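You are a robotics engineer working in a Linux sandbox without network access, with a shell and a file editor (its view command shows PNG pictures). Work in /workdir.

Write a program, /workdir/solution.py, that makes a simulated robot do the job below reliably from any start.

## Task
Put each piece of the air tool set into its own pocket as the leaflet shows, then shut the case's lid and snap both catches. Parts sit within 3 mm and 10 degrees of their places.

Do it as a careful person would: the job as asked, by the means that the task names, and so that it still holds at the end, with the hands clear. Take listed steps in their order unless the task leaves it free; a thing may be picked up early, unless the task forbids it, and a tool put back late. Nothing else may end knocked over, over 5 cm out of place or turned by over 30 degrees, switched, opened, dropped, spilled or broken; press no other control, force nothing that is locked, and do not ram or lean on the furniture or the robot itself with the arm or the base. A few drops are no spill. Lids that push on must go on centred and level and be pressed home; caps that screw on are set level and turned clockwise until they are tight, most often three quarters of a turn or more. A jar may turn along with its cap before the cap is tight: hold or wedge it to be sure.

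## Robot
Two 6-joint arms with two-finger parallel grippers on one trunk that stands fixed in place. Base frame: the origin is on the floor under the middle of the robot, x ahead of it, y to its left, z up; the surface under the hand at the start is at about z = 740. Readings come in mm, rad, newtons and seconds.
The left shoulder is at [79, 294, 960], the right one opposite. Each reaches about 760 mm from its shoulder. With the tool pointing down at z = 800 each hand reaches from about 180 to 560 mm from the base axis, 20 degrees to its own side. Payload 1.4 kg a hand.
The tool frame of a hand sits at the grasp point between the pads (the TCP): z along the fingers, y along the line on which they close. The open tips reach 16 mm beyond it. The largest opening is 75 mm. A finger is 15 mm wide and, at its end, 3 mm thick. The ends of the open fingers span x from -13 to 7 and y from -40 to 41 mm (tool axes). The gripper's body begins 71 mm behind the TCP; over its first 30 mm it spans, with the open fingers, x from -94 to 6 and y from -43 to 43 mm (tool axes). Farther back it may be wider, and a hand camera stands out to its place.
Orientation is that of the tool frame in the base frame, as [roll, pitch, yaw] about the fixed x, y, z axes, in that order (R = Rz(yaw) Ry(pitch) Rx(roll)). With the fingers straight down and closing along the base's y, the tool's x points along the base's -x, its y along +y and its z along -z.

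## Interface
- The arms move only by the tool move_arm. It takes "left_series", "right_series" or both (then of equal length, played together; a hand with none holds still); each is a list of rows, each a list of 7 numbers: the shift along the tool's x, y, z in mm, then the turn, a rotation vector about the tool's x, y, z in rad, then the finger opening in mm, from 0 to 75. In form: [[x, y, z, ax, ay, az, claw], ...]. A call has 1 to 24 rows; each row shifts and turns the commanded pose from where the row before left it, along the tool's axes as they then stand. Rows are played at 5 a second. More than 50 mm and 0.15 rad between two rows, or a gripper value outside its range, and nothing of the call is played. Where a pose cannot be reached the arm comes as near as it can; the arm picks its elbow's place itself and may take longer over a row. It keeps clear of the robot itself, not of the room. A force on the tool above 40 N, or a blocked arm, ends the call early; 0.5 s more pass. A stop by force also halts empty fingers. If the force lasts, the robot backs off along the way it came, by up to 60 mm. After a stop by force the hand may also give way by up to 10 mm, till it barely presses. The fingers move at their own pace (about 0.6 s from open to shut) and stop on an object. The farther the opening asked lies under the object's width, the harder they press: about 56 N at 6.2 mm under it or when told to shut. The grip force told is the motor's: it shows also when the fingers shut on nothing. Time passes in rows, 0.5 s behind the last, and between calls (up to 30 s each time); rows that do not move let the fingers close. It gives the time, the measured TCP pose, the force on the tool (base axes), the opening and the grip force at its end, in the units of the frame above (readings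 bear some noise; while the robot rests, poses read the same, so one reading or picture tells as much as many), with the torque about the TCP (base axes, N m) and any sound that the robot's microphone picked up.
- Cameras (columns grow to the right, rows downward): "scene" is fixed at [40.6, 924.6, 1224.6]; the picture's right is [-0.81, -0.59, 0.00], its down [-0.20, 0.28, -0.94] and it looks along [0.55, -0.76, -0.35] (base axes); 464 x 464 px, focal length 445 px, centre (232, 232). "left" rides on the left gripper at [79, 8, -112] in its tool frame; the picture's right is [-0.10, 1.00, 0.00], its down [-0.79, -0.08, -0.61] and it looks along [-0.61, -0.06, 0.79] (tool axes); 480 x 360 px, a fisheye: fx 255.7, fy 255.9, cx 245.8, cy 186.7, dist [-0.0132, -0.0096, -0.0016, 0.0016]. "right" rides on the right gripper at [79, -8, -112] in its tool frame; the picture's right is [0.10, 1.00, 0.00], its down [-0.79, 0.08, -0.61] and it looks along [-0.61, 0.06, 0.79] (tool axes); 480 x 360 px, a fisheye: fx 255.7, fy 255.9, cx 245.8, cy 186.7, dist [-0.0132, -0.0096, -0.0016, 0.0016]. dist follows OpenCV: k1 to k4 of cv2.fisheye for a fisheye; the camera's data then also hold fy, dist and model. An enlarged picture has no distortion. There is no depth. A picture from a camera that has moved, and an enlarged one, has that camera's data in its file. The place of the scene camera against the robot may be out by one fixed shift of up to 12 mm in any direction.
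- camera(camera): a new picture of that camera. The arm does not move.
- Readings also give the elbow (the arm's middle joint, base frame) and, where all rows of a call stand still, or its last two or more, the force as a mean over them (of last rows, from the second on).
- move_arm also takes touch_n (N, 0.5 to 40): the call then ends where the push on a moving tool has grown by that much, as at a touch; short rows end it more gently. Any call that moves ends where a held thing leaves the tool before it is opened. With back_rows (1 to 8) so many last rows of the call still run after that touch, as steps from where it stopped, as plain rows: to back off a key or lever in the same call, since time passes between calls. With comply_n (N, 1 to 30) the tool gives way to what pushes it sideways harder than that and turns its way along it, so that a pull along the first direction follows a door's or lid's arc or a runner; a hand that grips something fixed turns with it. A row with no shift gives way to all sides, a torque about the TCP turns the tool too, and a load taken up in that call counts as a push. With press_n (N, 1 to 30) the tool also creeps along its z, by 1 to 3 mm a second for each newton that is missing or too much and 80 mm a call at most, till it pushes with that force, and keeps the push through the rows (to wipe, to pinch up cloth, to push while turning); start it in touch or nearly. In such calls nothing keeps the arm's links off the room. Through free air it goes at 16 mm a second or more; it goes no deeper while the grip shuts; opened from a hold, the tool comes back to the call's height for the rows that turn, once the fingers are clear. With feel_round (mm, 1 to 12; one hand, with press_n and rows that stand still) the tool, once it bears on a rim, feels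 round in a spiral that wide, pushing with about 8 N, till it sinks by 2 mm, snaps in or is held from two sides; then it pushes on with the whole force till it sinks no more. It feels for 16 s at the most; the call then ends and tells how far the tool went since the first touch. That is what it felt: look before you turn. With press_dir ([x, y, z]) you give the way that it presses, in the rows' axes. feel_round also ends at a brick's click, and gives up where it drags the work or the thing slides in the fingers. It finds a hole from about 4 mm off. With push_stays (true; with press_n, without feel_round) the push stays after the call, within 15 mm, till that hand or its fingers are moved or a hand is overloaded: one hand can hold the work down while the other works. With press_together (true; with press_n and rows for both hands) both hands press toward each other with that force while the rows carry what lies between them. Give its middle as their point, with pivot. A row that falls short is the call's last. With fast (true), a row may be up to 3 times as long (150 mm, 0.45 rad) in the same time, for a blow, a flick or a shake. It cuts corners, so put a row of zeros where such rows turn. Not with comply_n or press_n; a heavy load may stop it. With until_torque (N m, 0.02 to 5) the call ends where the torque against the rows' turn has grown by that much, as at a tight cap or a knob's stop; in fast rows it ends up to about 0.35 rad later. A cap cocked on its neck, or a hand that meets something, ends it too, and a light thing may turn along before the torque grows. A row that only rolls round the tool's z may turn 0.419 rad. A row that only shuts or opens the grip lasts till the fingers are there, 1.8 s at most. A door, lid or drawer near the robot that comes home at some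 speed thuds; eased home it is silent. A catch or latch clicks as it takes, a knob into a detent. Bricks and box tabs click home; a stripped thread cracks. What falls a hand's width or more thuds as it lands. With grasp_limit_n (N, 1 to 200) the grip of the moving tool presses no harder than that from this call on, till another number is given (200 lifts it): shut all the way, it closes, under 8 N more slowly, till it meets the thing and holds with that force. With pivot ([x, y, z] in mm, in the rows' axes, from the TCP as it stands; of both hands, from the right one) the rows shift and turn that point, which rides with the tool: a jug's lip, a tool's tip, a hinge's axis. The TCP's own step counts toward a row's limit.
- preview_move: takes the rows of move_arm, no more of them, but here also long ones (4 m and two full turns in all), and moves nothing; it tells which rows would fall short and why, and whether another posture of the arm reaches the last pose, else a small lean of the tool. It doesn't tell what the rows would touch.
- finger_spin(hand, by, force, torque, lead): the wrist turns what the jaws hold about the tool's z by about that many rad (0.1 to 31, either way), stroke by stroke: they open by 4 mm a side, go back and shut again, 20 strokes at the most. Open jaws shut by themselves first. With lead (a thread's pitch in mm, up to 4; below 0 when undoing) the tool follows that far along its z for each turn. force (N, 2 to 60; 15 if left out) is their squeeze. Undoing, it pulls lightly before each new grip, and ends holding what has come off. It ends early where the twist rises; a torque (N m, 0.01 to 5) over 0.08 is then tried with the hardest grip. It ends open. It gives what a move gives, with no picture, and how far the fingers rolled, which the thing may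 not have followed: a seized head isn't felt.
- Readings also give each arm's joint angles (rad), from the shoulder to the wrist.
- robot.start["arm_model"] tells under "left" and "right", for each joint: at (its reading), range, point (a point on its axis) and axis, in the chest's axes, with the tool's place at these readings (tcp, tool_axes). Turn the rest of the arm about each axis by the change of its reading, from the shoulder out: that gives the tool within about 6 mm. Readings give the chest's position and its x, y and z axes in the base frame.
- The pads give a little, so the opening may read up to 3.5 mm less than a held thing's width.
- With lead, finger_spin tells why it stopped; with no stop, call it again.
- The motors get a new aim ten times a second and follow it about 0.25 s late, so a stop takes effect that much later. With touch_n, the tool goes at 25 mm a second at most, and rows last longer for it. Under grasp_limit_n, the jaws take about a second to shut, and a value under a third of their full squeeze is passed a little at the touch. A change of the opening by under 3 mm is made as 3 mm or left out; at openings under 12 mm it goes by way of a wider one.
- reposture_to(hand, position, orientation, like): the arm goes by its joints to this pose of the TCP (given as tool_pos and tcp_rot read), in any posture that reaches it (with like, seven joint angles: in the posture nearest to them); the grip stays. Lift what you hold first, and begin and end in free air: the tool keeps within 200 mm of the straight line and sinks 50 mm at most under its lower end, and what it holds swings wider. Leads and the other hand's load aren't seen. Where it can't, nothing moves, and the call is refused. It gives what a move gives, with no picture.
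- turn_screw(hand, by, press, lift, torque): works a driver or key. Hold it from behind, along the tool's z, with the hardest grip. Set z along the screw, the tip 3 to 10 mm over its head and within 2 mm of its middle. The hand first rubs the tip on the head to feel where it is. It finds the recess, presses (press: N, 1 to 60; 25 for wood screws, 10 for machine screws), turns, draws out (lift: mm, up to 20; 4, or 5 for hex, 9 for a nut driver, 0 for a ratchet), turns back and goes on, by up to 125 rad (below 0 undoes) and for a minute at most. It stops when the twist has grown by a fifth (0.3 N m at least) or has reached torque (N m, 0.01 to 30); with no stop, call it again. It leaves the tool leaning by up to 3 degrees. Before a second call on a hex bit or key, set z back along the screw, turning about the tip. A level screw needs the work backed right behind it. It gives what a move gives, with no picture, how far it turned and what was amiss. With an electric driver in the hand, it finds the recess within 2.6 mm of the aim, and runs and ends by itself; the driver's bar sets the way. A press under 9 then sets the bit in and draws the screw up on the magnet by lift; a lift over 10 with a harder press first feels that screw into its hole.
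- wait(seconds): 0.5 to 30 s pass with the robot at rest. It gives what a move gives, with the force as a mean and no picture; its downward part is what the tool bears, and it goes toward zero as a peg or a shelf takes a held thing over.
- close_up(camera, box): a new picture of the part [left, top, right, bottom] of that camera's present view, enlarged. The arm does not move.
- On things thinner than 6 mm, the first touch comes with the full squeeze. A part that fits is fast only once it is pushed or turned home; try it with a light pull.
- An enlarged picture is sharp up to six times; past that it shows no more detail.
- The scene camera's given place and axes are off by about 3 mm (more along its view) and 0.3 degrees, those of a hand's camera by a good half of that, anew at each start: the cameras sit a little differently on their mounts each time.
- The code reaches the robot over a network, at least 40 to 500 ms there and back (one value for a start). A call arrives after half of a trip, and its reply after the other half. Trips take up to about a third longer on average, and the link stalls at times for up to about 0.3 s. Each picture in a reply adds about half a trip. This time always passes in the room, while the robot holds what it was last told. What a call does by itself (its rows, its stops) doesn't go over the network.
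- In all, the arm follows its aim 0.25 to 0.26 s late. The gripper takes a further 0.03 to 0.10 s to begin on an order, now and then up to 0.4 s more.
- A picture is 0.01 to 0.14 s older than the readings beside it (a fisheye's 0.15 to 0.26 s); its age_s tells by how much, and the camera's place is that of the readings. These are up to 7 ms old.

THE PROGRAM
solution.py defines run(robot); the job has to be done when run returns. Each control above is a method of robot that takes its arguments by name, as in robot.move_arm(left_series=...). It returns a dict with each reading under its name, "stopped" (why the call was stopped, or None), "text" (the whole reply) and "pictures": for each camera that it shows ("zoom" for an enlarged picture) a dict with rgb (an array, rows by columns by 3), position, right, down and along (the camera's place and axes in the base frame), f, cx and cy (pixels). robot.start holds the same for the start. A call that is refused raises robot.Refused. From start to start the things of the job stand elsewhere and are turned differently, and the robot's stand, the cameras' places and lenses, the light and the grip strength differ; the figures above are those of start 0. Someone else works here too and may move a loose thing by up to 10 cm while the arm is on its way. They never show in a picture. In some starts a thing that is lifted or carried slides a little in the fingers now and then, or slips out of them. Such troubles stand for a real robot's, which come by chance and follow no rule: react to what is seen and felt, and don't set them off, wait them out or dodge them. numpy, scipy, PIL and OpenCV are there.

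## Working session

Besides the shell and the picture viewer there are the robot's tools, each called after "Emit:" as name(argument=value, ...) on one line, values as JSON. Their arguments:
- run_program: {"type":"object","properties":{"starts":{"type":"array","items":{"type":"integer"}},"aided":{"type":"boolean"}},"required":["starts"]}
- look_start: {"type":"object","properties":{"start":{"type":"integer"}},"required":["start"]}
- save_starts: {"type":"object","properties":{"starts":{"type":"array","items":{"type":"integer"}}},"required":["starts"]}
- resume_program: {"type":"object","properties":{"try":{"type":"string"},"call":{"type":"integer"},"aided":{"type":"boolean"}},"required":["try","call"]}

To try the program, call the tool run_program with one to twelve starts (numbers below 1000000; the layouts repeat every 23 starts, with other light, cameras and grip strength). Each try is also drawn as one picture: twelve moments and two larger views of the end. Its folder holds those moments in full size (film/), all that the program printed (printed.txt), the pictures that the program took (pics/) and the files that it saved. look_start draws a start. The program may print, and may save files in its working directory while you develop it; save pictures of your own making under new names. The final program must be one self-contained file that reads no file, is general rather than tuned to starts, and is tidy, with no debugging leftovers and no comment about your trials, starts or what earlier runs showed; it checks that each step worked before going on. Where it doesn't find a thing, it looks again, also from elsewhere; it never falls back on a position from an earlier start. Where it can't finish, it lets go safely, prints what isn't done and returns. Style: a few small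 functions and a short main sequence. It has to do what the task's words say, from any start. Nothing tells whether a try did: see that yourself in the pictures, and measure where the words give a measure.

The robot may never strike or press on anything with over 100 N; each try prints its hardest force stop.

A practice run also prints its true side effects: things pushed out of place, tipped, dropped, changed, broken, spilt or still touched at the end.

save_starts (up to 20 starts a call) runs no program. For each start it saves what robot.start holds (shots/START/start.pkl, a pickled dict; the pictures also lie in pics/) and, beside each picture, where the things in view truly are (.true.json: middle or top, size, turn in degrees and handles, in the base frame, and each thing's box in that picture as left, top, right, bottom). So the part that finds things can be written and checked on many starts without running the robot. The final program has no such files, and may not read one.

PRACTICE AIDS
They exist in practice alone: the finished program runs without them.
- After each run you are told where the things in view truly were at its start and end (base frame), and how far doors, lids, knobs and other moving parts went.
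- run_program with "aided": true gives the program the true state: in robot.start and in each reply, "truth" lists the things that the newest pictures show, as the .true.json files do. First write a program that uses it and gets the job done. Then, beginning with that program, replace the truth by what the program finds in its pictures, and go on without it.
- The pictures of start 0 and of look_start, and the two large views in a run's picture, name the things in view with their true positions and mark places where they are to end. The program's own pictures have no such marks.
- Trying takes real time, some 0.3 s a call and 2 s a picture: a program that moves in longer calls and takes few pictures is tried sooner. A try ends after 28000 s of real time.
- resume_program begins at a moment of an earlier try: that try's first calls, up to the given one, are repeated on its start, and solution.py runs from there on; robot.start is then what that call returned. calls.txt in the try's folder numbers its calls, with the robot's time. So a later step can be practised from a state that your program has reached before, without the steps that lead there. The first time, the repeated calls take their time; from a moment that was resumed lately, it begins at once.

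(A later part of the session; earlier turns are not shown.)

```bash
cd /workdir && cat src/j_main.py src/h_handle.py
```

```text
# ---------------------------------------------------------------- the job

def put_away(site, arm, way):
    """Put the load down at the end of a way, or of the next best one that the grip allows."""
    part = arm.load
    for way, margin in itertools.product(WAYS[WAYS.index(way):], (0.5, -2)):
        option = chooser(site, part, way)(replace(arm.grasp, hold=inv(arm.grip), margin=margin), np.inf)
        if option and way == POCKET:
            insert(site, arm, option[1])
            arm.jaws(75)
            return confirm(site, arm, part)
        if option:
            return set_down(site, arm, option[1])
    raise Trouble(f'no place to put the {part.kind.name} down')


def transfer(site, parts, ways):
    """Move one of the parts along the best of the ways that any can take. Gives whether there was such a way."""
    for way, part in itertools.product(ways, parts):
        grasp = best_grasp(site, part, way)
        if grasp:
            if fetch(site, part, grasp):
                put_away(site, grasp.arm, way)
            return True
    return False


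def within_reach(site, part):
    return any(can_take(site, part, grasp) for _, grasp in grasps(site, part))


def way_out(site, part, holders):
    """How to get at a part behind the case with some reach to spare: (holder, lid angle, draw, way), or None."""
    best, least = None, np.inf
    stages = (15, 0), (2, 0), (2, FULL_DRAW / 2), (2, FULL_DRAW)
    for (angle, draw), way, holder in itertools.product(stages, WAYS[1:3], holders):
        trial = site.supposing(draw, lid=angle, holder=holder)
        grasp = least > 3 and can_draw(site, holder, draw) and best_grasp(trial, part, way)
        if grasp and (cost := strain(grasp.arm, part.pose @ grasp.hold) + site.whim()) < least - 0.5:
            best, least = (holder, angle, draw, way), cost
    return best


def fetch_from_behind(site, part):
    """With the lid lowered by one hand, let the other bring out a part and all others that the lid is in the way of.

    Gives whether that may help.
    """
    holders, hindering = lid_arms(site)[::-1 if site.stalls % 2 else 1], in_the_way(site, FULL_DRAW)
    cleared = replace(site, loose=[other for other in site.loose if other not in hindering])
    plan = way_out(cleared, part, holders)
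    if plan and plan[2] and transfer(site, hindering, WAYS[1:3]):
        return True
    plan = way_out(site, part, holders) if hindering else plan
    if not plan:
        return False
    blocked = [other for other in site.loose if other is not part and not within_reach(site, other)]
    take_lid(site, plan[0])
    for _ in range(3):
        holder, angle, draw, way = plan
        draw_case(site, draw)
        swing_lid(site, angle)
        transfer(site, [part], [way])
        plan = part in site.loose and way_out(site, part, [holder])
        if not plan:
            break
    for other in blocked * 2:
        if other in site.loose:
            transfer(site, [other], [way])
    open_lid(site)
    return True


def peek(site):
    take_lid(site, lid_arms(site)[0])
    swing_lid(site, 15)
    look_behind(site, site.other(site.holder))
    open_lid(site)


def search(site, kind):
    """Look for a missing part: round where it last was, then standing anywhere, then lying anywhere."""
    missing, tiles = site.missing(kind), block((300, 480, 660), range(-540, 541, 180), [TABLE + 10])
    steps = [lambda: survey(site, -150), lambda: peek(site), lambda: survey(site, 100), lambda: hunt(site, kind, tiles)]
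    lost = [part for part in site.handled if part.kind is kind and part not in site.loose + site.packed]
    if lost:
        last = np.array([*lost[-1].middle[:2], site.floor(lost[-1].middle) + 8])
        foam = apply(site.case, block((-55, 0, 55), (-105, -35, 35, 105), [8]))
        near, foam = (sorted(points, key=lambda point: norm(point - last)) for points in (tiles, foam))
        steps = [lambda: inspect(site, kind, last), lambda: hunt(site, kind, [last, *near[:4]]),
                 lambda: any(inspect(site, kind, spot) for spot in foam if norm(spot - last) < 200),
                 lambda: hunt(site, kind, near[4:9]), *steps]
    for step in steps:
        step()
        if site.missing(kind) < missing:
            site.handled = [part for part in site.handled if part not in lost[-1:]]
            return
    raise Trouble(f'the {kind.name} was not found')


def neighbours(part, others):
    """Those of the others that lie close to a part, the closest first."""
    gaps = [(norm(other.middle - part.middle) - other.kind.radius, other) for other in others if other is not part]
    return [other for gap, other in sorted(gaps, key=merit_of) if gap < part.kind.radius + 25]


def make_room(site, part):
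    """Take a neighbour of a part away, even out of its pocket. Gives whether there was one to take."""
    if transfer(site, neighbours(part, site.loose), WAYS[1:]):
        return True
    frees = lambda gone: within_reach(replace(site, packed=[other for other in site.packed if other not in gone]), part)
    packed = neighbours(part, site.packed)
    for other in sorted(packed, key=lambda other: not frees([other])) if site.on_case(part) and frees(packed) else ():
        site.packed.remove(other)
        site.loose.append(other)
        if transfer(site, [other], WAYS[1:3]):
            return True
        site.packed.append(site.loose.pop())
    return False


def advance(site, kind):
    """Bring a part of the kind into its pocket, or one step nearer to it."""
    if site.missing(kind):
        return search(site, kind)
    parts = [part for part in site.loose if part.kind is kind]
    parts = [part for part in parts if not part.stands] or parts
    part = parts[0]
    if transfer(site, parts, WAYS) or part.stands and fetch_from_behind(site, part) or make_room(site, part):
        return
    if site.on_case(part):      # it has to be looked at afresh
        site.loose.remove(part)
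        site.handled.append(part)
    else:                       # from close by it may look nearer
        part.pose = pose(6 * unit((site.nearest_arm(part.middle).base - part.middle) * (1, 1, 0))) @ part.pose


def pack(site, kind):
    for _ in range(6 + 4 * len(kind.seats)):
        if site.counts()[kind]:
            advance(site, kind)
    if site.counts()[kind]:
        raise Trouble(f'the {kind.name} cannot be brought to its pocket')


def pack_again(site):
    """Look at every pocket, and put right what has come out of place."""
    review(site)
    for kind in KINDS:
        pack(site, kind)


def recover(site):
    """Get the hands clear and empty, the case's place known and, while there is more to pack, the lid open."""
    if site.holder and site.holder.gap < TAB_WIDTH - 6:
        leave_lid(site)
    for arm in site.free_arms():
        if arm.tool[2, 3] < TABLE + 120:
            arm.line(raised(arm.tool, 50), 8)
    if not site.holder:
        relocate_case(site, min(site.arms, key=lambda arm: distance(arm.tool, site.case)))
    for arm in site.arms:
        if arm.load:
            put_away(site, arm, WAYS[1])
    if not site.holder and site.lid < LID_OPEN and any(site.counts().values()):
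        take_lid(site, lid_arms(site)[0])
    if site.holder:
        open_lid(site)


def insist(site, step, *args):
    """Do a step, trying again after trouble. Gives whether it is done."""
    for attempt in range(7):
        try:
            if attempt and site.home is not None:
                recover(site)
            step(site, *args)
            return True
        except Trouble as trouble:
            print(f'Setback: {trouble}.')
    return False


def withdraw(site):
    """Let go of everything and take the hands away, as far as that can be done."""
    with contextlib.suppress(Trouble):
        if site.holder or any(arm.load for arm in site.arms):
            recover(site)
    for arm in site.arms:
        with contextlib.suppress(Trouble):
            if arm.load:
                arm.line(raised(arm.tool, TABLE - arm.tool[2, 3]), 5, touch_n=15)
                release(arm)
            if arm is site.holder:
                leave_lid(site)
            if site.case is not None:
                park(site, arm)


def run(robot):
    site = Site([Arm(robot, side) for side in ('left', 'right')])
    steps = [('find the case', calibrate), ('find the parts', survey),
             *((f'pack the {kind.name}', pack, kind) for kind in KINDS),
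             ('check the pockets', pack_again), ('shut the lid', shut_lid),
             *((f'snap the {arm.side} catch', snap, arm, catch) for arm, catch in zip(site.arms, CATCHES))]
    while steps and insist(site, *steps[0][1:]):
        del steps[0]
    withdraw(site)
    print('Not done: ' + ', '.join(step[0] for step in steps) if steps else 'The case is packed, shut and snapped.')

# ---------------------------------------------------------------- picking up and putting down

def regrip_fits(view, arm):
    """Fits of the load to a picture, from ever wilder guesses of how it may have shifted and turned in the jaws."""
    kind, across = arm.load.kind, heading(inv(arm.grip) @ turned(Z, 90))
    turns = [(0, 0, 0)] + [axis * angle for axis in (Y, Z) for angle in (-0.2, 0.2, -0.4, 0.4)]
    for shift, turn in itertools.product((0 * X, -5 * X, 5 * X, 5 * Z), turns):
        guess = arm.tool @ pose(PINCH + shift, turn) @ pose(-PINCH) @ arm.grip
        yield fit(view, kind.shape, guess, (0.7, 3, 3, 2, 0.3, 4 if kind.period else 0.1), SPANS, across)


def see_load(arm, border=12, fresh=False):
    """Measure how the part lies in the jaws. Gives the view. A grip that is not fresh is kept unless it shows wrong."""
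    part, shape = arm.load, arm.load.kind.shape
    view = arm.look(apply(arm.tool @ arm.grip, shape.middle), part.kind.radius + border)
    bare, held, met = View(view.picture, view.camera, view.screens[:1]), arm.tool @ arm.grip, 0
    if not fresh:
        met = fit(bare, shape, held, [0.12] * 6, (1, 0.5))[1]
        slid = fit(bare, shape, held, (0.12, 0.12, 3, 2, 0.3, 0.3), SPANS, heading(inv(arm.grip) @ turned(Z, 90)))
        held, met = slid if slid[1] > met + 0.12 else (held, met)
    if met < 0.6:
        met = max(met + 0.2, 0.5)
        for found in regrip_fits(bare, arm):
            held, met = max((held, met), found, key=lambda entry: entry[1])
            if found[1] > 0.75:
                break
    part.pose, arm.grip = held, inv(arm.tool) @ held
    view.screens[1] = (shape, held)
    return view


def sight_part(site, arm, part):
    """Where an arm has to aim at a loose part. On the case, the foam's pattern is a surer guide than the part."""
    if site.on_case(part):
        return case_in(site, arm.look(part.middle, part.kind.radius + 50)) @ inv(site.case) @ part.pose
    seen, met = track(look_at_part(site, arm, part, 20), part)
    return seen if met > 0.55 else part.pose


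def pick(site, part, grasp):
    """From above a part, take it and lift it clear."""
    arm, lift = grasp.arm, grasp.lift(part.pose)
    arm.opening = grasp.opening
    arm.line(raised(part.pose @ grasp.hold, lift - 8), 10, still=1)
    T = sight_part(site, arm, part) @ grasp.hold
    aim = raised(T, arm.sinks)
    blocked = arm.lower(aim, touch_n=18) and distance(arm.tool, aim) > 3
    if not blocked:
        arm.jaws(0, grasp_limit_n=40)
    if blocked or not -4 < arm.gap - grasp.width < 8:
        arm.jaws(grasp.opening)
        arm.line(raised(T, lift))
        if not part.stands:     # it has to be looked at afresh
            site.loose.remove(part)
        raise Trouble(f'the fingers {"met something near" if blocked else "missed"} the {part.kind.name}')
    site.loose.remove(part)
    arm.load, arm.grasp = part, replace(grasp, width=arm.gap)
    arm.grip = pose((inv(arm.tool) @ aim)[:3, 3] * (1, 0, 1)) @ inv(grasp.hold)
    arm.line(raised(T, 18), 6, still=1)
    see_load(arm, fresh=True)
    arm.sinks += np.clip(0.4 * (part.pose @ grasp.hold - arm.tool)[2, 3], -1, 1)


def fetch(site, part, grasp):
    """Look at a part from close by and pick it up. Gives False where it lies so that the grasp no longer suits."""
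    arm = grasp.arm
    site.handled.append(part)
    site.stalls += 1
    bearable = strain(arm, part.pose @ grasp.hold) + 1 + site.stalls
    for _ in range(2):
        arm.opening = min(grasp.opening + 15, 75)
        travel(site, arm, grasp.above(part.pose))
        there = site.on_case(part) or look_again(site, arm, part)
        if not (there and strain(arm, part.pose @ grasp.hold) < bearable and can_take(site, part, grasp, 5)):
            return False
        if distance(arm.tool, grasp.above(part.pose)) < 20:
            break
    pick(site, part, grasp)
    return True


def release(arm):
    """Open the jaws and draw the hand up. Gives the part."""
    part, arm.load, opening = arm.load, None, min(arm.grasp.width + 9, arm.grasp.opening)
    arm.jaws(opening)
    for _ in range(5):
        if arm.gap < opening - 2:       # wedged in a pocket, the fingers would lift the case
            arm.jaws(0)
            arm.nudge(3 * Z)
            arm.jaws(opening)
    arm.line(raised(arm.tool, arm.grasp.lift(arm.tool @ arm.grip) + 5), 8, still=1)
    return part


def set_down(site, arm, place):
    """Stand the load on the table."""
    travel(site, arm, raised(place @ inv(arm.grip), 20))
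    see_load(arm)
    arm.line(raised(place @ inv(arm.grip), -2), 2.5, still=1)
    site.loose.append(laid_down(release(arm).kind, place, 45))


def press_in(site, arm, place):
    """Look how far the load has sunk, and press on while it gives. Gives the eye, the case and the load's height."""
    shape, last = arm.load.kind.shape, 0
    while True:
        view = arm.look(apply(site.case @ place, shape.middle), arm.load.kind.radius + 50)
        case = case_in(site, view)
        height = (inv(case) @ arm.tool @ arm.grip)[2, 3]
        if not place[2, 3] + 1.5 < height < last - 1.3:
            return view.eye, case, height
        arm.line(raised(arm.tool, max(place[2, 3] - height - 2, -10)), 2, still=1)
        last = height


def sink(site, arm, place):
    """Get the load into a place in the case's frame. Gives the case as the arm sees it.

    Each miss tells how far the joints' friction and the eye for depth mislead.
    """
    kind, depth, bias = arm.load.kind, -place[2, 3], np.zeros(6)
    enough = max(0.7 * depth, 3 + kind.radius / 70)     # a long part can sink some way with one end on the rim
    bearable = strain(arm, site.case @ place @ inv(arm.grip)) + 6
    for attempt in range(11):
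        goal = place @ pose((*circle(attempt // 4 * 0.8, sides=5)[2 * attempt % 5], 0))     # later ones feel round
        aim = case_in(site, see_load(arm, 50)) @ goal @ pose(bias[:3], bias[3:]) @ inv(arm.grip)
        if attempt and strain(arm, aim) > bearable:
            raise Trouble(f'the {kind.name} has turned too far in the jaws')
        arm.follow([arm.inverse(raised(aim, depth + up)) for up in (9, -min(depth + 3, 7))], 2, still=1)
        eye, case, height = press_in(site, arm, place)
        if height < -enough:
            return case
        if attempt and height > 12:
            raise Trouble(f'something keeps the {kind.name} from its pocket')
        if height < -2.1:       # the fingers may bear on the foam: sinking as far once more will do
            enough = max(0.7 * depth - 0.6, 2)
        else:                   # it bears on the rim, so its true height is nil
            foot = arm.tool @ arm.grip
            arm.grip = inv(arm.tool) @ pose(0.7 * np.clip(height, -1.3, 1.5) * unit(foot[:3, 3] - eye)) @ foot
        bias -= 0.35 * np.clip(twist(inv(case @ goal) @ arm.tool @ arm.grip), -2.5, 2.5) * (1, 1, 0, 0, 0, 1)
        arm.line(raised(arm.tool, 16 - min(height, 0)), 6, still=1)
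    raise Trouble(f'the {kind.name} does not go into its pocket')


def insert(site, arm, place):
    """Set the load into its pocket and let go of it."""
    kind, place = arm.load.kind, inv(site.case) @ place
    travel(site, arm, raised(site.case @ place @ inv(arm.grip), 15 - place[2, 3]))
    case = sink(site, arm, place)
    for step in range(8):       # the fingers have to open above the foam
        short = 1.5 - lowest_tip(inv(case) @ arm.tool, arm.gap)
        if short > 1.3:
            arm.nudge(Z * min(short, 2)) if step else arm.line(raised(arm.tool, short), 1.5, still=1)
    part = release(arm)
    part.seat = raised(place, -place[2, 3] - kind.depth)
    part.pose = site.case @ part.seat
    site.packed.append(part)
```

Emit:
run_program(starts=[69,71,72,74,76,78,79,80,81,83,91,87], aided=true)

```text
start 69: the program ran to its end; ended at 905 s after 404 calls; force stops 0; side effects: none; picture: runs/061_start69/film.png
truly, at the start (base frame, mm): blow gun middle [572.0, 222.0, 751.0], turned -126.0 degrees; dial gauge middle [402.0, -404.0, 752.0], turned -106.0 degrees; thread tape roll middle [334.0, -261.0, 749.0], turned 44.0 degrees; tire chuck middle [381.0, 187.0, 749.0], turned -83.0 degrees; quick coupler middle [438.0, -475.0, 762.0], turned -139.0 degrees; hex reducer middle [502.0, -338.0, 755.0], turned -112.0 degrees; quick coupler middle [422.0, -235.0, 762.0], turned 79.0 degrees; hex reducer middle [388.0, -562.0, 755.0], turned -29.0 degrees; steel nipple middle [533.0, -224.0, 760.0], turned 174.0 degrees; steel nipple middle [477.0, -286.0, 760.0], turned 15.0 degrees; steel nipple middle [352.0, -470.0, 760.0], turned -169.0 degrees; tee connector middle [309.0, 181.0, 748.0], turned -68.0 degrees; elbow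 connector middle [483.0, 343.0, 748.0], turned 121.0 degrees; straight connector middle [313.0, 79.0, 748.0], turned 123.0 degrees; left case catch middle [346.0, 35.0, 757.0], turned to 60.0 degrees (shut 0.0, open 60.0); air tool case middle [451.0, -50.0, 752.0], turned -90.0 degrees
truly, at the end (base frame, mm): blow gun middle [484.0, 15.0, 766.0], turned -90.0 degrees; dial gauge middle [490.0, -88.0, 766.0], turned -90.0 degrees; thread tape roll middle [500.0, -151.0, 767.0], turned 145.0 degrees; tire chuck middle [392.0, 24.0, 768.0], turned -90.0 degrees; quick coupler middle [442.0, -162.0, 770.0], turned -99.0 degrees; hex reducer middle [396.0, -123.0, 772.0], turned -90.0 degrees; quick coupler middle [395.0, -163.0, 770.0], turned 139.0 degrees; hex reducer middle [442.0, -122.0, 772.0], turned -30.0 degrees; steel nipple middle [430.0, -83.0, 774.0], turned -150.0 degrees; steel nipple middle [391.0, -84.0, 774.0], turned 90.0 degrees; steel nipple middle [411.0, -53.0, 774.0], turned -27.0 degrees; tee connector middle [473.0, -9.0, 767.0], turned -90.0 degrees; elbow connector middle [430.0, -14.0, 767.0], turned -90.0 degrees; straight connector middle [423.0, 48.0, 768.0], turned 90.0 degrees
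truly, parts that move: left case catch turns from 0 (shut) to 60 (open) degrees: 60 at the start, 0 to 60 on the way, 0 at the end; right case catch turns from 0 (shut) to 60 (open) degrees: 60 at the start, -0 to 60 on the way, -0 at the end; clear case lid turns from 0 (shut) to 108 (open) degrees: 108 at the start, -0 to 108 on the way, -0 at the end
>> The case is packed, shut and snapped.
real 1143.37 cpu 160.73 calls 404 pics 160

start 71: the program ran to its end; ended at 1115 s after 452 calls; force stops 0; side effects: none; picture: runs/061_start71/film.png
truly, at the start (base frame, mm): blow gun middle [603.0, 461.0, 751.0], turned 141.0 degrees; dial gauge middle [568.0, -377.0, 752.0], turned 159.0 degrees; thread tape roll middle [324.0, -355.0, 749.0], turned -89.0 degrees; tire chuck middle [466.0, 396.0, 749.0], turned -103.0 degrees; quick coupler middle [380.0, -245.0, 762.0], turned 111.0 degrees; hex reducer middle [484.0, -181.0, 755.0], turned 173.0 degrees; quick coupler middle [299.0, -193.0, 762.0], turned 98.0 degrees; hex reducer middle [633.0, -204.0, 755.0], turned 2.0 degrees; steel nipple middle [711.0, 31.0, 760.0], turned 146.0 degrees; steel nipple middle [394.0, -154.0, 760.0], turned -4.0 degrees; steel nipple middle [327.0, -139.0, 760.0], turned 19.0 degrees; tee connector middle [297.0, 154.0, 748.0], turned -61.0 degrees; elbow connector middle [485.0, 242.0, 748.0], turned 23.0 degrees; straight connector middle [374.0, 312.0, 748.0], turned -39.0 degrees; left case catch middle [346.0, 135.0, 757.0], turned to 60.0 degrees (shut 0.0, open 60.0); air tool case middle [452.0, 50.0, 752.0], turned -90.0 degrees
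truly, at the end (base frame, mm): blow gun middle [484.0, 114.0, 766.0], turned -89.0 degrees; dial gauge middle [489.0, 11.0, 766.0], turned -91.0 degrees; thread tape roll middle [500.0, -52.0, 767.0], turned -69.0 degrees; tire chuck middle [392.0, 122.0, 768.0], turned -89.0 degrees; quick coupler middle [442.0, -63.0, 770.0], turned 132.0 degrees; hex reducer middle [395.0, -24.0, 772.0], turned -150.0 degrees; quick coupler middle [395.0, -63.0, 770.0], turned 159.0 degrees; hex reducer middle [442.0, -23.0, 772.0], turned 31.0 degrees; steel nipple middle [409.0, 47.0, 774.0], turned 31.0 degrees; steel nipple middle [429.0, 16.0, 774.0], turned 30.0 degrees; steel nipple middle [391.0, 15.0, 774.0], turned 31.0 degrees; tee connector middle [473.0, 91.0, 767.0], turned -90.0 degrees; elbow connector middle [428.0, 85.0, 767.0], turned -89.0 degrees; straight connector middle [424.0, 146.0, 768.0], turned -89.0 degrees
truly, parts that move: left case catch turns from 0 (shut) to 60 (open) degrees: 60 at the start, -0 to 60 on the way, -0 at the end; right case catch turns from 0 (shut) to 60 (open) degrees: 60 at the start, 0.1 to 60 on the way, 0.1 at the end; clear case lid turns from 0 (shut) to 108 (open) degrees: 108 at the start, -0 to 108 on the way, -0 at the end
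>> The case is packed, shut and snapped.
real 1436.02 cpu 216.54 calls 452 pics 170

start 72: the program ran to its end; ended at 1141 s after 473 calls; force stops 0; side effects: none; picture: runs/061_start72/film.png
truly, at the start (base frame, mm): blow gun middle [587.0, 433.0, 751.0], turned 73.0 degrees; dial gauge middle [532.0, -502.0, 752.0], turned 69.0 degrees; thread tape roll middle [599.0, -269.0, 749.0], turned -98.0 degrees; tire chuck middle [404.0, 255.0, 749.0], turned -105.0 degrees; quick coupler middle [561.0, -339.0, 762.0], turned 75.0 degrees; hex reducer middle [295.0, -235.0, 755.0], turned 32.0 degrees; quick coupler middle [598.0, -196.0, 762.0], turned -28.0 degrees; hex reducer middle [515.0, -302.0, 755.0], turned 20.0 degrees; steel nipple middle [614.0, -84.0, 760.0], turned 102.0 degrees; steel nipple middle [307.0, -481.0, 760.0], turned -85.0 degrees; steel nipple middle [433.0, -281.0, 760.0], turned -90.0 degrees; tee connector middle [464.0, 368.0, 748.0], turned -61.0 degrees; elbow connector middle [343.0, 274.0, 748.0], turned -101.0 degrees; straight connector middle [314.0, 140.0, 748.0], turned -168.0 degrees; left case catch middle [346.0, 85.0, 757.0], turned to 60.0 degrees (shut 0.0, open 60.0); air tool case middle [452.0, 0.0, 752.0], turned -90.0 degrees
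truly, at the end (base frame, mm): blow gun middle [483.0, 63.0, 766.0], turned -90.0 degrees; dial gauge middle [489.0, -37.0, 766.0], turned -89.0 degrees; thread tape roll middle [498.0, -102.0, 767.0], turned -100.0 degrees; tire chuck middle [390.0, 74.0, 768.0], turned -90.0 degrees; quick coupler middle [394.0, -113.0, 770.0], turned 115.0 degrees; hex reducer middle [441.0, -72.0, 772.0], turned 91.0 degrees; quick coupler middle [440.0, -112.0, 770.0], turned -68.0 degrees; hex reducer middle [394.0, -73.0, 772.0], turned 90.0 degrees; steel nipple middle [409.0, -3.0, 774.0], turned 90.0 degrees; steel nipple middle [391.0, -33.0, 774.0], turned 30.0 degrees; steel nipple middle [428.0, -33.0, 774.0], turned -85.0 degrees; tee connector middle [472.0, 41.0, 767.0], turned -90.0 degrees; elbow connector middle [429.0, 35.0, 767.0], turned -90.0 degrees; straight connector middle [424.0, 98.0, 768.0], turned 90.0 degrees
truly, parts that move: left case catch turns from 0 (shut) to 60 (open) degrees: 60 at the start, 0.1 to 60 on the way, 0.1 at the end; right case catch turns from 0 (shut) to 60 (open) degrees: 60 at the start, -0 to 60 on the way, -0 at the end; clear case lid turns from 0 (shut) to 108 (open) degrees: 108 at the start, -0 to 108 on the way, -0 at the end
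>> The case is packed, shut and snapped.
real 1445.37 cpu 227.20 calls 473 pics 193

start 74: the program ran to its end; ended at 1211 s after 502 calls; force stops 0; side effects: none; picture: runs/061_start74/film.png
truly, at the start (base frame, mm): blow gun middle [647.0, 233.0, 751.0], turned 99.0 degrees; dial gauge middle [627.0, -111.0, 752.0], turned -26.0 degrees; thread tape roll middle [410.0, -495.0, 749.0], turned 144.0 degrees; tire chuck middle [499.0, 287.0, 749.0], turned -119.0 degrees; quick coupler middle [602.0, -297.0, 762.0], turned -11.0 degrees; hex reducer middle [356.0, -283.0, 755.0], turned 112.0 degrees; quick coupler middle [367.0, -187.0, 762.0], turned 10.0 degrees; hex reducer middle [319.0, -231.0, 755.0], turned 144.0 degrees; steel nipple middle [461.0, -334.0, 760.0], turned 72.0 degrees; steel nipple middle [490.0, -192.0, 760.0], turned 116.0 degrees; steel nipple middle [438.0, -378.0, 760.0], turned 150.0 degrees; tee connector middle [412.0, 381.0, 748.0], turned -97.0 degrees; elbow connector middle [406.0, 306.0, 748.0], turned 134.0 degrees; straight connector middle [361.0, 374.0, 748.0], turned 82.0 degrees; left case catch middle [346.0, 85.0, 757.0], turned to 60.0 degrees (shut 0.0, open 60.0); air tool case middle [452.0, 0.0, 752.0], turned -90.0 degrees
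truly, at the end (base frame, mm): blow gun middle [484.0, 65.0, 766.0], turned -90.0 degrees; dial gauge middle [490.0, -37.0, 766.0], turned -91.0 degrees; thread tape roll middle [500.0, -101.0, 767.0], turned 164.0 degrees; tire chuck middle [393.0, 72.0, 768.0], turned -90.0 degrees; quick coupler middle [395.0, -112.0, 770.0], turned 9.0 degrees; hex reducer middle [442.0, -72.0, 772.0], turned 90.0 degrees; quick coupler middle [441.0, -112.0, 770.0], turned -11.0 degrees; hex reducer middle [395.0, -72.0, 772.0], turned 150.0 degrees; steel nipple middle [392.0, -33.0, 774.0], turned 151.0 degrees; steel nipple middle [430.0, -32.0, 774.0], turned 150.0 degrees; steel nipple middle [411.0, -3.0, 774.0], turned -151.0 degrees; tee connector middle [473.0, 40.0, 767.0], turned -90.0 degrees; elbow connector middle [429.0, 37.0, 767.0], turned -90.0 degrees; straight connector middle [425.0, 98.0, 768.0], turned 90.0 degrees
truly, parts that move: left case catch turns from 0 (shut) to 60 (open) degrees: 60 at the start, 0.1 to 60 on the way, 0.1 at the end; right case catch turns from 0 (shut) to 60 (open) degrees: 60 at the start, -0 to 60 on the way, -0 at the end; clear case lid turns from 0 (shut) to 108 (open) degrees: 108 at the start, -0 to 108 on the way, -0 at the end
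>> Setback: the dial gauge slipped out of the jaws.
>> The case is packed, shut and snapped.
real 1465.90 cpu 229.01 calls 502 pics 189

start 76: the program ran to its end; ended at 1393 s after 491 calls; force stops 0; side effects: none; picture: runs/061_start76/film.png
truly, at the start (base frame, mm): blow gun middle [596.0, 259.0, 751.0], turned -42.0 degrees; dial gauge middle [557.0, -164.0, 752.0], turned 158.0 degrees; thread tape roll middle [492.0, -371.0, 749.0], turned -64.0 degrees; tire chuck middle [308.0, 339.0, 749.0], turned -135.0 degrees; quick coupler middle [353.0, -208.0, 762.0], turned 158.0 degrees; hex reducer middle [360.0, -255.0, 755.0], turned -130.0 degrees; quick coupler middle [275.0, -323.0, 762.0], turned -131.0 degrees; hex reducer middle [247.0, -77.0, 755.0], turned 150.0 degrees; steel nipple middle [457.0, -152.0, 760.0], turned -91.0 degrees; steel nipple middle [263.0, 51.0, 760.0], turned 21.0 degrees; steel nipple middle [414.0, -355.0, 760.0], turned -145.0 degrees; tee connector middle [467.0, 344.0, 748.0], turned 5.0 degrees; elbow connector middle [397.0, 231.0, 748.0], turned 105.0 degrees; straight connector middle [270.0, 466.0, 748.0], turned 91.0 degrees; left case catch middle [296.0, 135.0, 757.0], turned to 60.0 degrees (shut 0.0, open 60.0); air tool case middle [402.0, 50.0, 752.0], turned -90.0 degrees
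truly, at the end (base frame, mm): blow gun middle [434.0, 114.0, 766.0], turned -90.0 degrees; dial gauge middle [440.0, 12.0, 766.0], turned -89.0 degrees; thread tape roll middle [451.0, -53.0, 767.0], turned -64.0 degrees; tire chuck middle [342.0, 122.0, 768.0], turned -90.0 degrees; quick coupler middle [346.0, -61.0, 770.0], turned -160.0 degrees; hex reducer middle [392.0, -23.0, 772.0], turned -90.0 degrees; quick coupler middle [393.0, -62.0, 770.0], turned -51.0 degrees; hex reducer middle [345.0, -23.0, 772.0], turned 90.0 degrees; steel nipple middle [380.0, 16.0, 774.0], turned -29.0 degrees; steel nipple middle [341.0, 18.0, 774.0], turned 89.0 degrees; steel nipple middle [361.0, 47.0, 774.0], turned -90.0 degrees; tee connector middle [422.0, 91.0, 767.0], turned -90.0 degrees; elbow connector middle [379.0, 86.0, 767.0], turned -90.0 degrees; straight connector middle [375.0, 148.0, 768.0], turned 90.0 degrees
truly, parts that move: left case catch turns from 0 (shut) to 60 (open) degrees: 60 at the start, -0 to 60 on the way, -0 at the end; right case catch turns from 0 (shut) to 60 (open) degrees: 60 at the start, 0.1 to 60 on the way, 0.1 at the end; clear case lid turns from 0 (shut) to 108 (open) degrees: 108 at the start, -0 to 108 on the way, -0 at the end
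>> The case is packed, shut and snapped.
real 1876.12 cpu 530.03 calls 491 pics 201

start 78: the program ran to its end; ended at 1146 s after 523 calls; force stops 0; side effects: none; picture: runs/061_start78/film.png
truly, at the start (base frame, mm): blow gun middle [590.0, 301.0, 751.0], turned 148.0 degrees; dial gauge middle [710.0, -276.0, 752.0], turned -50.0 degrees; thread tape roll middle [546.0, -421.0, 749.0], turned 157.0 degrees; tire chuck middle [484.0, 282.0, 749.0], turned -83.0 degrees; quick coupler middle [466.0, -351.0, 762.0], turned -56.0 degrees; hex reducer middle [574.0, -505.0, 755.0], turned -134.0 degrees; quick coupler middle [451.0, -440.0, 762.0], turned -116.0 degrees; hex reducer middle [732.0, -97.0, 755.0], turned 15.0 degrees; steel nipple middle [363.0, -273.0, 760.0], turned -122.0 degrees; steel nipple middle [486.0, -227.0, 760.0], turned -73.0 degrees; steel nipple middle [414.0, -228.0, 760.0], turned -90.0 degrees; tee connector middle [417.0, 210.0, 748.0], turned 82.0 degrees; elbow connector middle [405.0, 404.0, 748.0], turned -158.0 degrees; straight connector middle [361.0, 100.0, 748.0], turned 122.0 degrees; left case catch middle [396.0, 85.0, 757.0], turned to 60.0 degrees (shut 0.0, open 60.0); air tool case middle [502.0, 0.0, 752.0], turned -90.0 degrees
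truly, at the end (base frame, mm): blow gun middle [534.0, 65.0, 766.0], turned -90.0 degrees; dial gauge middle [539.0, -38.0, 766.0], turned -90.0 degrees; thread tape roll middle [551.0, -101.0, 767.0], turned 177.0 degrees; tire chuck middle [442.0, 73.0, 768.0], turned -90.0 degrees; quick coupler middle [491.0, -112.0, 770.0], turned -35.0 degrees; hex reducer middle [493.0, -72.0, 772.0], turned -32.0 degrees; quick coupler middle [446.0, -112.0, 770.0], turned -16.0 degrees; hex reducer middle [446.0, -73.0, 772.0], turned 30.0 degrees; steel nipple middle [479.0, -33.0, 774.0], turned 150.0 degrees; steel nipple middle [442.0, -32.0, 774.0], turned -90.0 degrees; steel nipple middle [460.0, -3.0, 774.0], turned -30.0 degrees; tee connector middle [523.0, 40.0, 767.0], turned -90.0 degrees; elbow connector middle [480.0, 35.0, 767.0], turned -90.0 degrees; straight connector middle [473.0, 99.0, 768.0], turned 90.0 degrees
truly, parts that move: left case catch turns from 0 (shut) to 60 (open) degrees: 60 at the start, 0.1 to 60 on the way, 0.1 at the end; right case catch turns from 0 (shut) to 60 (open) degrees: 60 at the start, -0 to 60 on the way, -0 at the end; clear case lid turns from 0 (shut) to 108 (open) degrees: 108 at the start, -0 to 108 on the way, -0 at the end
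>> The case is packed, shut and snapped.
real 1483.65 cpu 222.48 calls 523 pics 206

start 79: the program ran to its end; ended at 976 s after 434 calls; force stops 0; side effects: none; picture: runs/061_start79/film.png
truly, at the start (base frame, mm): blow gun middle [638.0, 146.0, 751.0], turned 136.0 degrees; dial gauge middle [387.0, -420.0, 752.0], turned 45.0 degrees; thread tape roll middle [347.0, -320.0, 749.0], turned -121.0 degrees; tire chuck middle [365.0, 178.0, 749.0], turned -103.0 degrees; quick coupler middle [520.0, -273.0, 762.0], turned -38.0 degrees; hex reducer middle [706.0, -418.0, 755.0], turned -157.0 degrees; quick coupler middle [306.0, -413.0, 762.0], turned 49.0 degrees; hex reducer middle [569.0, -308.0, 755.0], turned 40.0 degrees; steel nipple middle [531.0, -545.0, 760.0], turned -160.0 degrees; steel nipple middle [288.0, 20.0, 760.0], turned -165.0 degrees; steel nipple middle [528.0, -385.0, 760.0], turned -33.0 degrees; tee connector middle [354.0, 308.0, 748.0], turned -14.0 degrees; elbow connector middle [403.0, 445.0, 748.0], turned -150.0 degrees; straight connector middle [524.0, 256.0, 748.0], turned 29.0 degrees; left case catch middle [346.0, 35.0, 757.0], turned to 60.0 degrees (shut 0.0, open 60.0); air tool case middle [452.0, -50.0, 752.0], turned -90.0 degrees
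truly, at the end (base frame, mm): blow gun middle [485.0, 14.0, 766.0], turned -90.0 degrees; dial gauge middle [490.0, -88.0, 766.0], turned -90.0 degrees; thread tape roll middle [502.0, -152.0, 767.0], turned -20.0 degrees; tire chuck middle [391.0, 23.0, 768.0], turned -90.0 degrees; quick coupler middle [395.0, -163.0, 770.0], turned -17.0 degrees; hex reducer middle [443.0, -122.0, 772.0], turned -151.0 degrees; quick coupler middle [444.0, -162.0, 770.0], turned 89.0 degrees; hex reducer middle [395.0, -122.0, 772.0], turned 30.0 degrees; steel nipple middle [411.0, -53.0, 774.0], turned -90.0 degrees; steel nipple middle [392.0, -83.0, 774.0], turned -151.0 degrees; steel nipple middle [430.0, -84.0, 774.0], turned 30.0 degrees; tee connector middle [473.0, -10.0, 767.0], turned -90.0 degrees; elbow connector middle [430.0, -13.0, 767.0], turned -90.0 degrees; straight connector middle [424.0, 49.0, 768.0], turned -90.0 degrees
truly, parts that move: left case catch turns from 0 (shut) to 60 (open) degrees: 60 at the start, -0 to 60 on the way, -0 at the end; right case catch turns from 0 (shut) to 60 (open) degrees: 60 at the start, -0 to 60 on the way, -0 at the end; clear case lid turns from 0 (shut) to 108 (open) degrees: 108 at the start, -0 to 108 on the way, -0 at the end
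>> Setback: the blow gun slipped out of the jaws.
>> The case is packed, shut and snapped.
real 1305.99 cpu 199.53 calls 434 pics 175

start 80: the program ran to its end; ended at 1141 s after 515 calls; force stops 0; side effects: none; picture: runs/061_start80/film.png
truly, at the start (base frame, mm): blow gun middle [520.0, 327.0, 751.0], turned 168.0 degrees; dial gauge middle [377.0, -158.0, 752.0], turned 82.0 degrees; thread tape roll middle [632.0, 29.0, 749.0], turned -125.0 degrees; tire chuck middle [348.0, 350.0, 749.0], turned -64.0 degrees; quick coupler middle [315.0, -336.0, 762.0], turned 145.0 degrees; hex reducer middle [688.0, -173.0, 755.0], turned -167.0 degrees; quick coupler middle [296.0, -40.0, 762.0], turned -141.0 degrees; hex reducer middle [599.0, -143.0, 755.0], turned 75.0 degrees; steel nipple middle [508.0, -276.0, 760.0], turned -36.0 degrees; steel nipple middle [400.0, -102.0, 760.0], turned -83.0 degrees; steel nipple middle [301.0, 4.0, 760.0], turned -86.0 degrees; tee connector middle [578.0, 561.0, 748.0], turned 114.0 degrees; elbow connector middle [296.0, 170.0, 748.0], turned 25.0 degrees; straight connector middle [501.0, 489.0, 748.0], turned 93.0 degrees; left case catch middle [346.0, 185.0, 757.0], turned to 60.0 degrees (shut 0.0, open 60.0); air tool case middle [452.0, 100.0, 752.0], turned -90.0 degrees
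truly, at the end (base frame, mm): blow gun middle [483.0, 164.0, 766.0], turned -90.0 degrees; dial gauge middle [489.0, 62.0, 766.0], turned -92.0 degrees; thread tape roll middle [498.0, -2.0, 767.0], turned -146.0 degrees; tire chuck middle [393.0, 172.0, 768.0], turned -91.0 degrees; quick coupler middle [440.0, -12.0, 770.0], turned -176.0 degrees; hex reducer middle [395.0, 29.0, 772.0], turned -91.0 degrees; quick coupler middle [394.0, -13.0, 770.0], turned -142.0 degrees; hex reducer middle [441.0, 27.0, 772.0], turned 90.0 degrees; steel nipple middle [391.0, 68.0, 774.0], turned 30.0 degrees; steel nipple middle [429.0, 66.0, 774.0], turned -30.0 degrees; steel nipple middle [410.0, 98.0, 774.0], turned -30.0 degrees; tee connector middle [472.0, 141.0, 767.0], turned -90.0 degrees; elbow connector middle [428.0, 136.0, 767.0], turned -90.0 degrees; straight connector middle [424.0, 198.0, 768.0], turned 90.0 degrees; left case catch middle [359.0, 186.0, 764.0], turned to -0.0 degrees (shut 0.0, open 60.0)
truly, parts that move: left case catch turns from 0 (shut) to 60 (open) degrees: 60 at the start, -0 to 60 on the way, -0 at the end; right case catch turns from 0 (shut) to 60 (open) degrees: 60 at the start, -0 to 60 on the way, -0 at the end; clear case lid turns from 0 (shut) to 108 (open) degrees: 108 at the start, -0 to 108 on the way, -0 at the end
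>> The case is packed, shut and snapped.
real 1528.83 cpu 246.03 calls 515 pics 193

start 81: the program ran to its end; ended at 1125 s after 494 calls; force stops 0; side effects: none; picture: runs/061_start81/film.png
truly, at the start (base frame, mm): blow gun middle [511.0, 217.0, 751.0], turned -151.0 degrees; dial gauge middle [742.0, -122.0, 752.0], turned 82.0 degrees; thread tape roll middle [342.0, -504.0, 749.0], turned 157.0 degrees; tire chuck middle [385.0, 225.0, 749.0], turned -103.0 degrees; quick coupler middle [422.0, -435.0, 762.0], turned -84.0 degrees; hex reducer middle [497.0, -315.0, 755.0], turned -156.0 degrees; quick coupler middle [507.0, -263.0, 762.0], turned -171.0 degrees; hex reducer middle [384.0, -294.0, 755.0], turned 48.0 degrees; steel nipple middle [307.0, -352.0, 760.0], turned -119.0 degrees; steel nipple middle [651.0, -386.0, 760.0], turned 53.0 degrees; steel nipple middle [625.0, -280.0, 760.0], turned 140.0 degrees; tee connector middle [480.0, 339.0, 748.0], turned 11.0 degrees; elbow connector middle [626.0, 128.0, 748.0], turned 31.0 degrees; straight connector middle [681.0, 43.0, 748.0], turned -22.0 degrees; left case catch middle [346.0, 35.0, 757.0], turned to 60.0 degrees (shut 0.0, open 60.0); air tool case middle [451.0, -50.0, 752.0], turned -90.0 degrees
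truly, at the end (base frame, mm): blow gun middle [481.0, 13.0, 766.0], turned -91.0 degrees; dial gauge middle [486.0, -88.0, 766.0], turned -90.0 degrees; thread tape roll middle [495.0, -152.0, 767.0], turned -64.0 degrees; tire chuck middle [389.0, 24.0, 768.0], turned -91.0 degrees; quick coupler middle [437.0, -162.0, 770.0], turned -44.0 degrees; hex reducer middle [438.0, -122.0, 772.0], turned -150.0 degrees; quick coupler middle [390.0, -162.0, 770.0], turned -171.0 degrees; hex reducer middle [391.0, -122.0, 772.0], turned 29.0 degrees; steel nipple middle [408.0, -53.0, 774.0], turned 30.0 degrees; steel nipple middle [388.0, -83.0, 774.0], turned 91.0 degrees; steel nipple middle [425.0, -83.0, 774.0], turned -150.0 degrees; tee connector middle [469.0, -9.0, 767.0], turned -91.0 degrees; elbow connector middle [425.0, -13.0, 767.0], turned -91.0 degrees; straight connector middle [421.0, 49.0, 768.0], turned -90.0 degrees
truly, parts that move: left case catch turns from 0 (shut) to 60 (open) degrees: 60 at the start, -0 to 60 on the way, -0 at the end; right case catch turns from 0 (shut) to 60 (open) degrees: 60 at the start, -0 to 60 on the way, -0 at the end; clear case lid turns from 0 (shut) to 108 (open) degrees: 108 at the start, -0 to 108 on the way, -0 at the end
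>> The case is packed, shut and snapped.
real 1410.97 cpu 206.72 calls 494 pics 182

start 83: the program ran to its end; ended at 1413 s after 380 calls; force stops 0; side effects: none; picture: runs/061_start83/film.png
truly, at the start (base frame, mm): blow gun middle [579.0, 314.0, 751.0], turned 63.0 degrees; dial gauge middle [639.0, -84.0, 752.0], turned -153.0 degrees; thread tape roll middle [412.0, -430.0, 749.0], turned -147.0 degrees; tire chuck middle [310.0, 354.0, 749.0], turned -95.0 degrees; quick coupler middle [477.0, -158.0, 762.0], turned -91.0 degrees; hex reducer middle [295.0, 128.0, 755.0], turned -114.0 degrees; quick coupler middle [649.0, -208.0, 762.0], turned -14.0 degrees; hex reducer middle [539.0, -292.0, 755.0], turned 32.0 degrees; steel nipple middle [787.0, -264.0, 760.0], turned 129.0 degrees; steel nipple middle [505.0, -355.0, 760.0], turned 37.0 degrees; steel nipple middle [338.0, -183.0, 760.0], turned 103.0 degrees; tee connector middle [434.0, 422.0, 748.0], turned 59.0 degrees; elbow connector middle [530.0, 457.0, 748.0], turned -12.0 degrees; straight connector middle [428.0, 256.0, 748.0], turned -38.0 degrees; left case catch middle [346.0, 135.0, 757.0], turned to 60.0 degrees (shut 0.0, open 60.0); air tool case middle [452.0, 50.0, 752.0], turned -90.0 degrees
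truly, at the end (base frame, mm): blow gun middle [484.0, 113.0, 766.0], turned -90.0 degrees; dial gauge middle [639.0, -84.0, 752.0], turned -153.0 degrees; thread tape roll middle [412.0, -430.0, 749.0], turned -147.0 degrees; tire chuck middle [392.0, 123.0, 768.0], turned -90.0 degrees; quick coupler middle [477.0, -158.0, 762.0], turned -91.0 degrees; hex reducer middle [295.0, 128.0, 755.0], turned -114.0 degrees; quick coupler middle [649.0, -208.0, 762.0], turned -14.0 degrees; hex reducer middle [539.0, -292.0, 755.0], turned 32.0 degrees; steel nipple middle [787.0, -264.0, 760.0], turned 129.0 degrees; steel nipple middle [392.0, 17.0, 774.0], turned 90.0 degrees; steel nipple middle [430.0, 17.0, 774.0], turned 150.0 degrees; tee connector middle [473.0, 91.0, 767.0], turned -90.0 degrees; elbow connector middle [429.0, 87.0, 767.0], turned -90.0 degrees; straight connector middle [425.0, 148.0, 767.0], turned -90.0 degrees
truly, parts that move: left case catch turns from 0 (shut) to 60 (open) degrees: 60 at the start, 60 to 60 on the way, 60 at the end; right case catch turns from 0 (shut) to 60 (open) degrees: 60 at the start, 60 to 60 on the way, 60 at the end; clear case lid turns from 0 (shut) to 108 (open) degrees: 108 at the start, 108 to 108 on the way, 108 at the end
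>> Setback: the steel nipple cannot be brought to its pocket.
>> Setback: the steel nipple cannot be brought to its pocket.
>> Setback: the steel nipple cannot be brought to its pocket.
>> Setback: the steel nipple cannot be brought to its pocket.
>> Setback: the steel nipple cannot be brought to its pocket.
>> Setback: the steel nipple cannot be brought to its pocket.
>> Setback: the steel nipple cannot be brought to its pocket.
>> Not done: pack the steel nipple, pack the tape roll, pack the dial gauge, pack the hex reducer, pack the quick coupler, check the pockets, shut the lid, snap the left catch, snap the right catch
real 2137.03 cpu 827.17 calls 380 pics 170

start 91: the program ran to its end; ended at 1316 s after 604 calls; force stops 0; side effects: none; picture: runs/061_start91/film.png
truly, at the start (base frame, mm): blow gun middle [663.0, 315.0, 751.0], turned 158.0 degrees; dial gauge middle [501.0, -312.0, 752.0], turned 102.0 degrees; thread tape roll middle [664.0, -25.0, 749.0], turned -159.0 degrees; tire chuck middle [523.0, 381.0, 749.0], turned -121.0 degrees; quick coupler middle [406.0, -107.0, 762.0], turned 148.0 degrees; hex reducer middle [332.0, -6.0, 755.0], turned -163.0 degrees; quick coupler middle [543.0, -226.0, 762.0], turned 49.0 degrees; hex reducer middle [368.0, -238.0, 755.0], turned -14.0 degrees; steel nipple middle [432.0, -227.0, 760.0], turned -26.0 degrees; steel nipple middle [598.0, -149.0, 760.0], turned 96.0 degrees; steel nipple middle [651.0, -228.0, 760.0], turned -100.0 degrees; tee connector middle [590.0, 603.0, 748.0], turned 69.0 degrees; elbow connector middle [448.0, 491.0, 748.0], turned 33.0 degrees; straight connector middle [622.0, 466.0, 748.0], turned 75.0 degrees; left case catch middle [396.0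, 185.0, 757.0], turned to 60.0 degrees (shut 0.0, open 60.0)
truly, at the end (base frame, mm): blow gun middle [528.0, 165.0, 766.0], turned -90.0 degrees; dial gauge middle [533.0, 63.0, 766.0], turned -91.0 degrees; thread tape roll middle [544.0, -1.0, 767.0], turned -139.0 degrees; tire chuck middle [436.0, 173.0, 768.0], turned -91.0 degrees; quick coupler middle [439.0, -11.0, 770.0], turned 149.0 degrees; hex reducer middle [440.0, 29.0, 772.0], turned -150.0 degrees; quick coupler middle [486.0, -12.0, 770.0], turned 89.0 degrees; hex reducer middle [486.0, 29.0, 772.0], turned 30.0 degrees; steel nipple middle [474.0, 68.0, 774.0], turned 30.0 degrees; steel nipple middle [435.0, 68.0, 774.0], turned 151.0 degrees; steel nipple middle [455.0, 99.0, 774.0], turned -31.0 degrees; tee connector middle [517.0, 143.0, 767.0], turned -90.0 degrees; elbow connector middle [474.0, 139.0, 767.0], turned -90.0 degrees; straight connector middle [469.0, 200.0, 768.0], turned 90.0 degrees; left case catch middle [404.0, 187.0, 764.0], turned to -0.0 degrees (shut 0.0, open 60.0)
truly, parts that move: left case catch turns from 0 (shut) to 60 (open) degrees: 60 at the start, -0 to 60 on the way, -0 at the end; right case catch turns from 0 (shut) to 60 (open) degrees: 60 at the start, -0 to 60 on the way, -0 at the end; clear case lid turns from 0 (shut) to 108 (open) degrees: 108 at the start, -0 to 108 on the way, -0 at the end
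>> Setback: the tire chuck slipped out of the jaws.
>> The case is packed, shut and snapped.
real 1550.42 cpu 245.21 calls 604 pics 224

start 87: the program ran to its end; ended at 1092 s after 469 calls; force stops 0; side effects: none; picture: runs/061_start87/film.png
truly, at the start (base frame, mm): blow gun middle [640.0, 198.0, 751.0], turned 160.0 degrees; dial gauge middle [477.0, -320.0, 752.0], turned 169.0 degrees; thread tape roll middle [699.0, -529.0, 749.0], turned -137.0 degrees; tire chuck middle [433.0, 249.0, 749.0], turned -115.0 degrees; quick coupler middle [569.0, -427.0, 762.0], turned -65.0 degrees; hex reducer middle [350.0, -141.0, 755.0], turned 107.0 degrees; quick coupler middle [441.0, -439.0, 762.0], turned -74.0 degrees; hex reducer middle [692.0, -203.0, 755.0], turned 75.0 degrees; steel nipple middle [413.0, -250.0, 760.0], turned 54.0 degrees; steel nipple middle [363.0, -379.0, 760.0], turned 43.0 degrees; steel nipple middle [666.0, -341.0, 760.0], turned 174.0 degrees; tee connector middle [487.0, 140.0, 748.0], turned -8.0 degrees; elbow connector middle [394.0, 336.0, 748.0], turned -91.0 degrees; straight connector middle [414.0, 156.0, 748.0], turned 141.0 degrees; left case catch middle [396.0, 35.0, 757.0], turned to 60.0 degrees (shut 0.0, open 60.0); air tool case middle [501.0, -50.0, 752.0], turned -90.0 degrees
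truly, at the end (base frame, mm): blow gun middle [535.0, 14.0, 766.0], turned -90.0 degrees; dial gauge middle [539.0, -89.0, 766.0], turned -91.0 degrees; thread tape roll middle [550.0, -152.0, 767.0], turned -97.0 degrees; tire chuck middle [441.0, 22.0, 768.0], turned -91.0 degrees; quick coupler middle [445.0, -162.0, 770.0], turned -5.0 degrees; hex reducer middle [492.0, -122.0, 772.0], turned 89.0 degrees; quick coupler middle [494.0, -161.0, 770.0], turned -55.0 degrees; hex reducer middle [445.0, -123.0, 772.0], turned -30.0 degrees; steel nipple middle [479.0, -83.0, 774.0], turned 30.0 degrees; steel nipple middle [461.0, -51.0, 774.0], turned 30.0 degrees; steel nipple middle [442.0, -84.0, 774.0], turned -150.0 degrees; tee connector middle [522.0, -9.0, 767.0], turned -90.0 degrees; elbow connector middle [479.0, -13.0, 767.0], turned -90.0 degrees; straight connector middle [473.0, 49.0, 768.0], turned 90.0 degrees
truly, parts that move: left case catch turns from 0 (shut) to 60 (open) degrees: 60 at the start, -0 to 60 on the way, -0 at the end; right case catch turns from 0 (shut) to 60 (open) degrees: 60 at the start, 0.1 to 60 on the way, 0.1 at the end; clear case lid turns from 0 (shut) to 108 (open) degrees: 108 at the start, -0 to 108 on the way, -0 at the end
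>> The case is packed, shut and snapped.
real 1321.82 cpu 194.85 calls 469 pics 179
```

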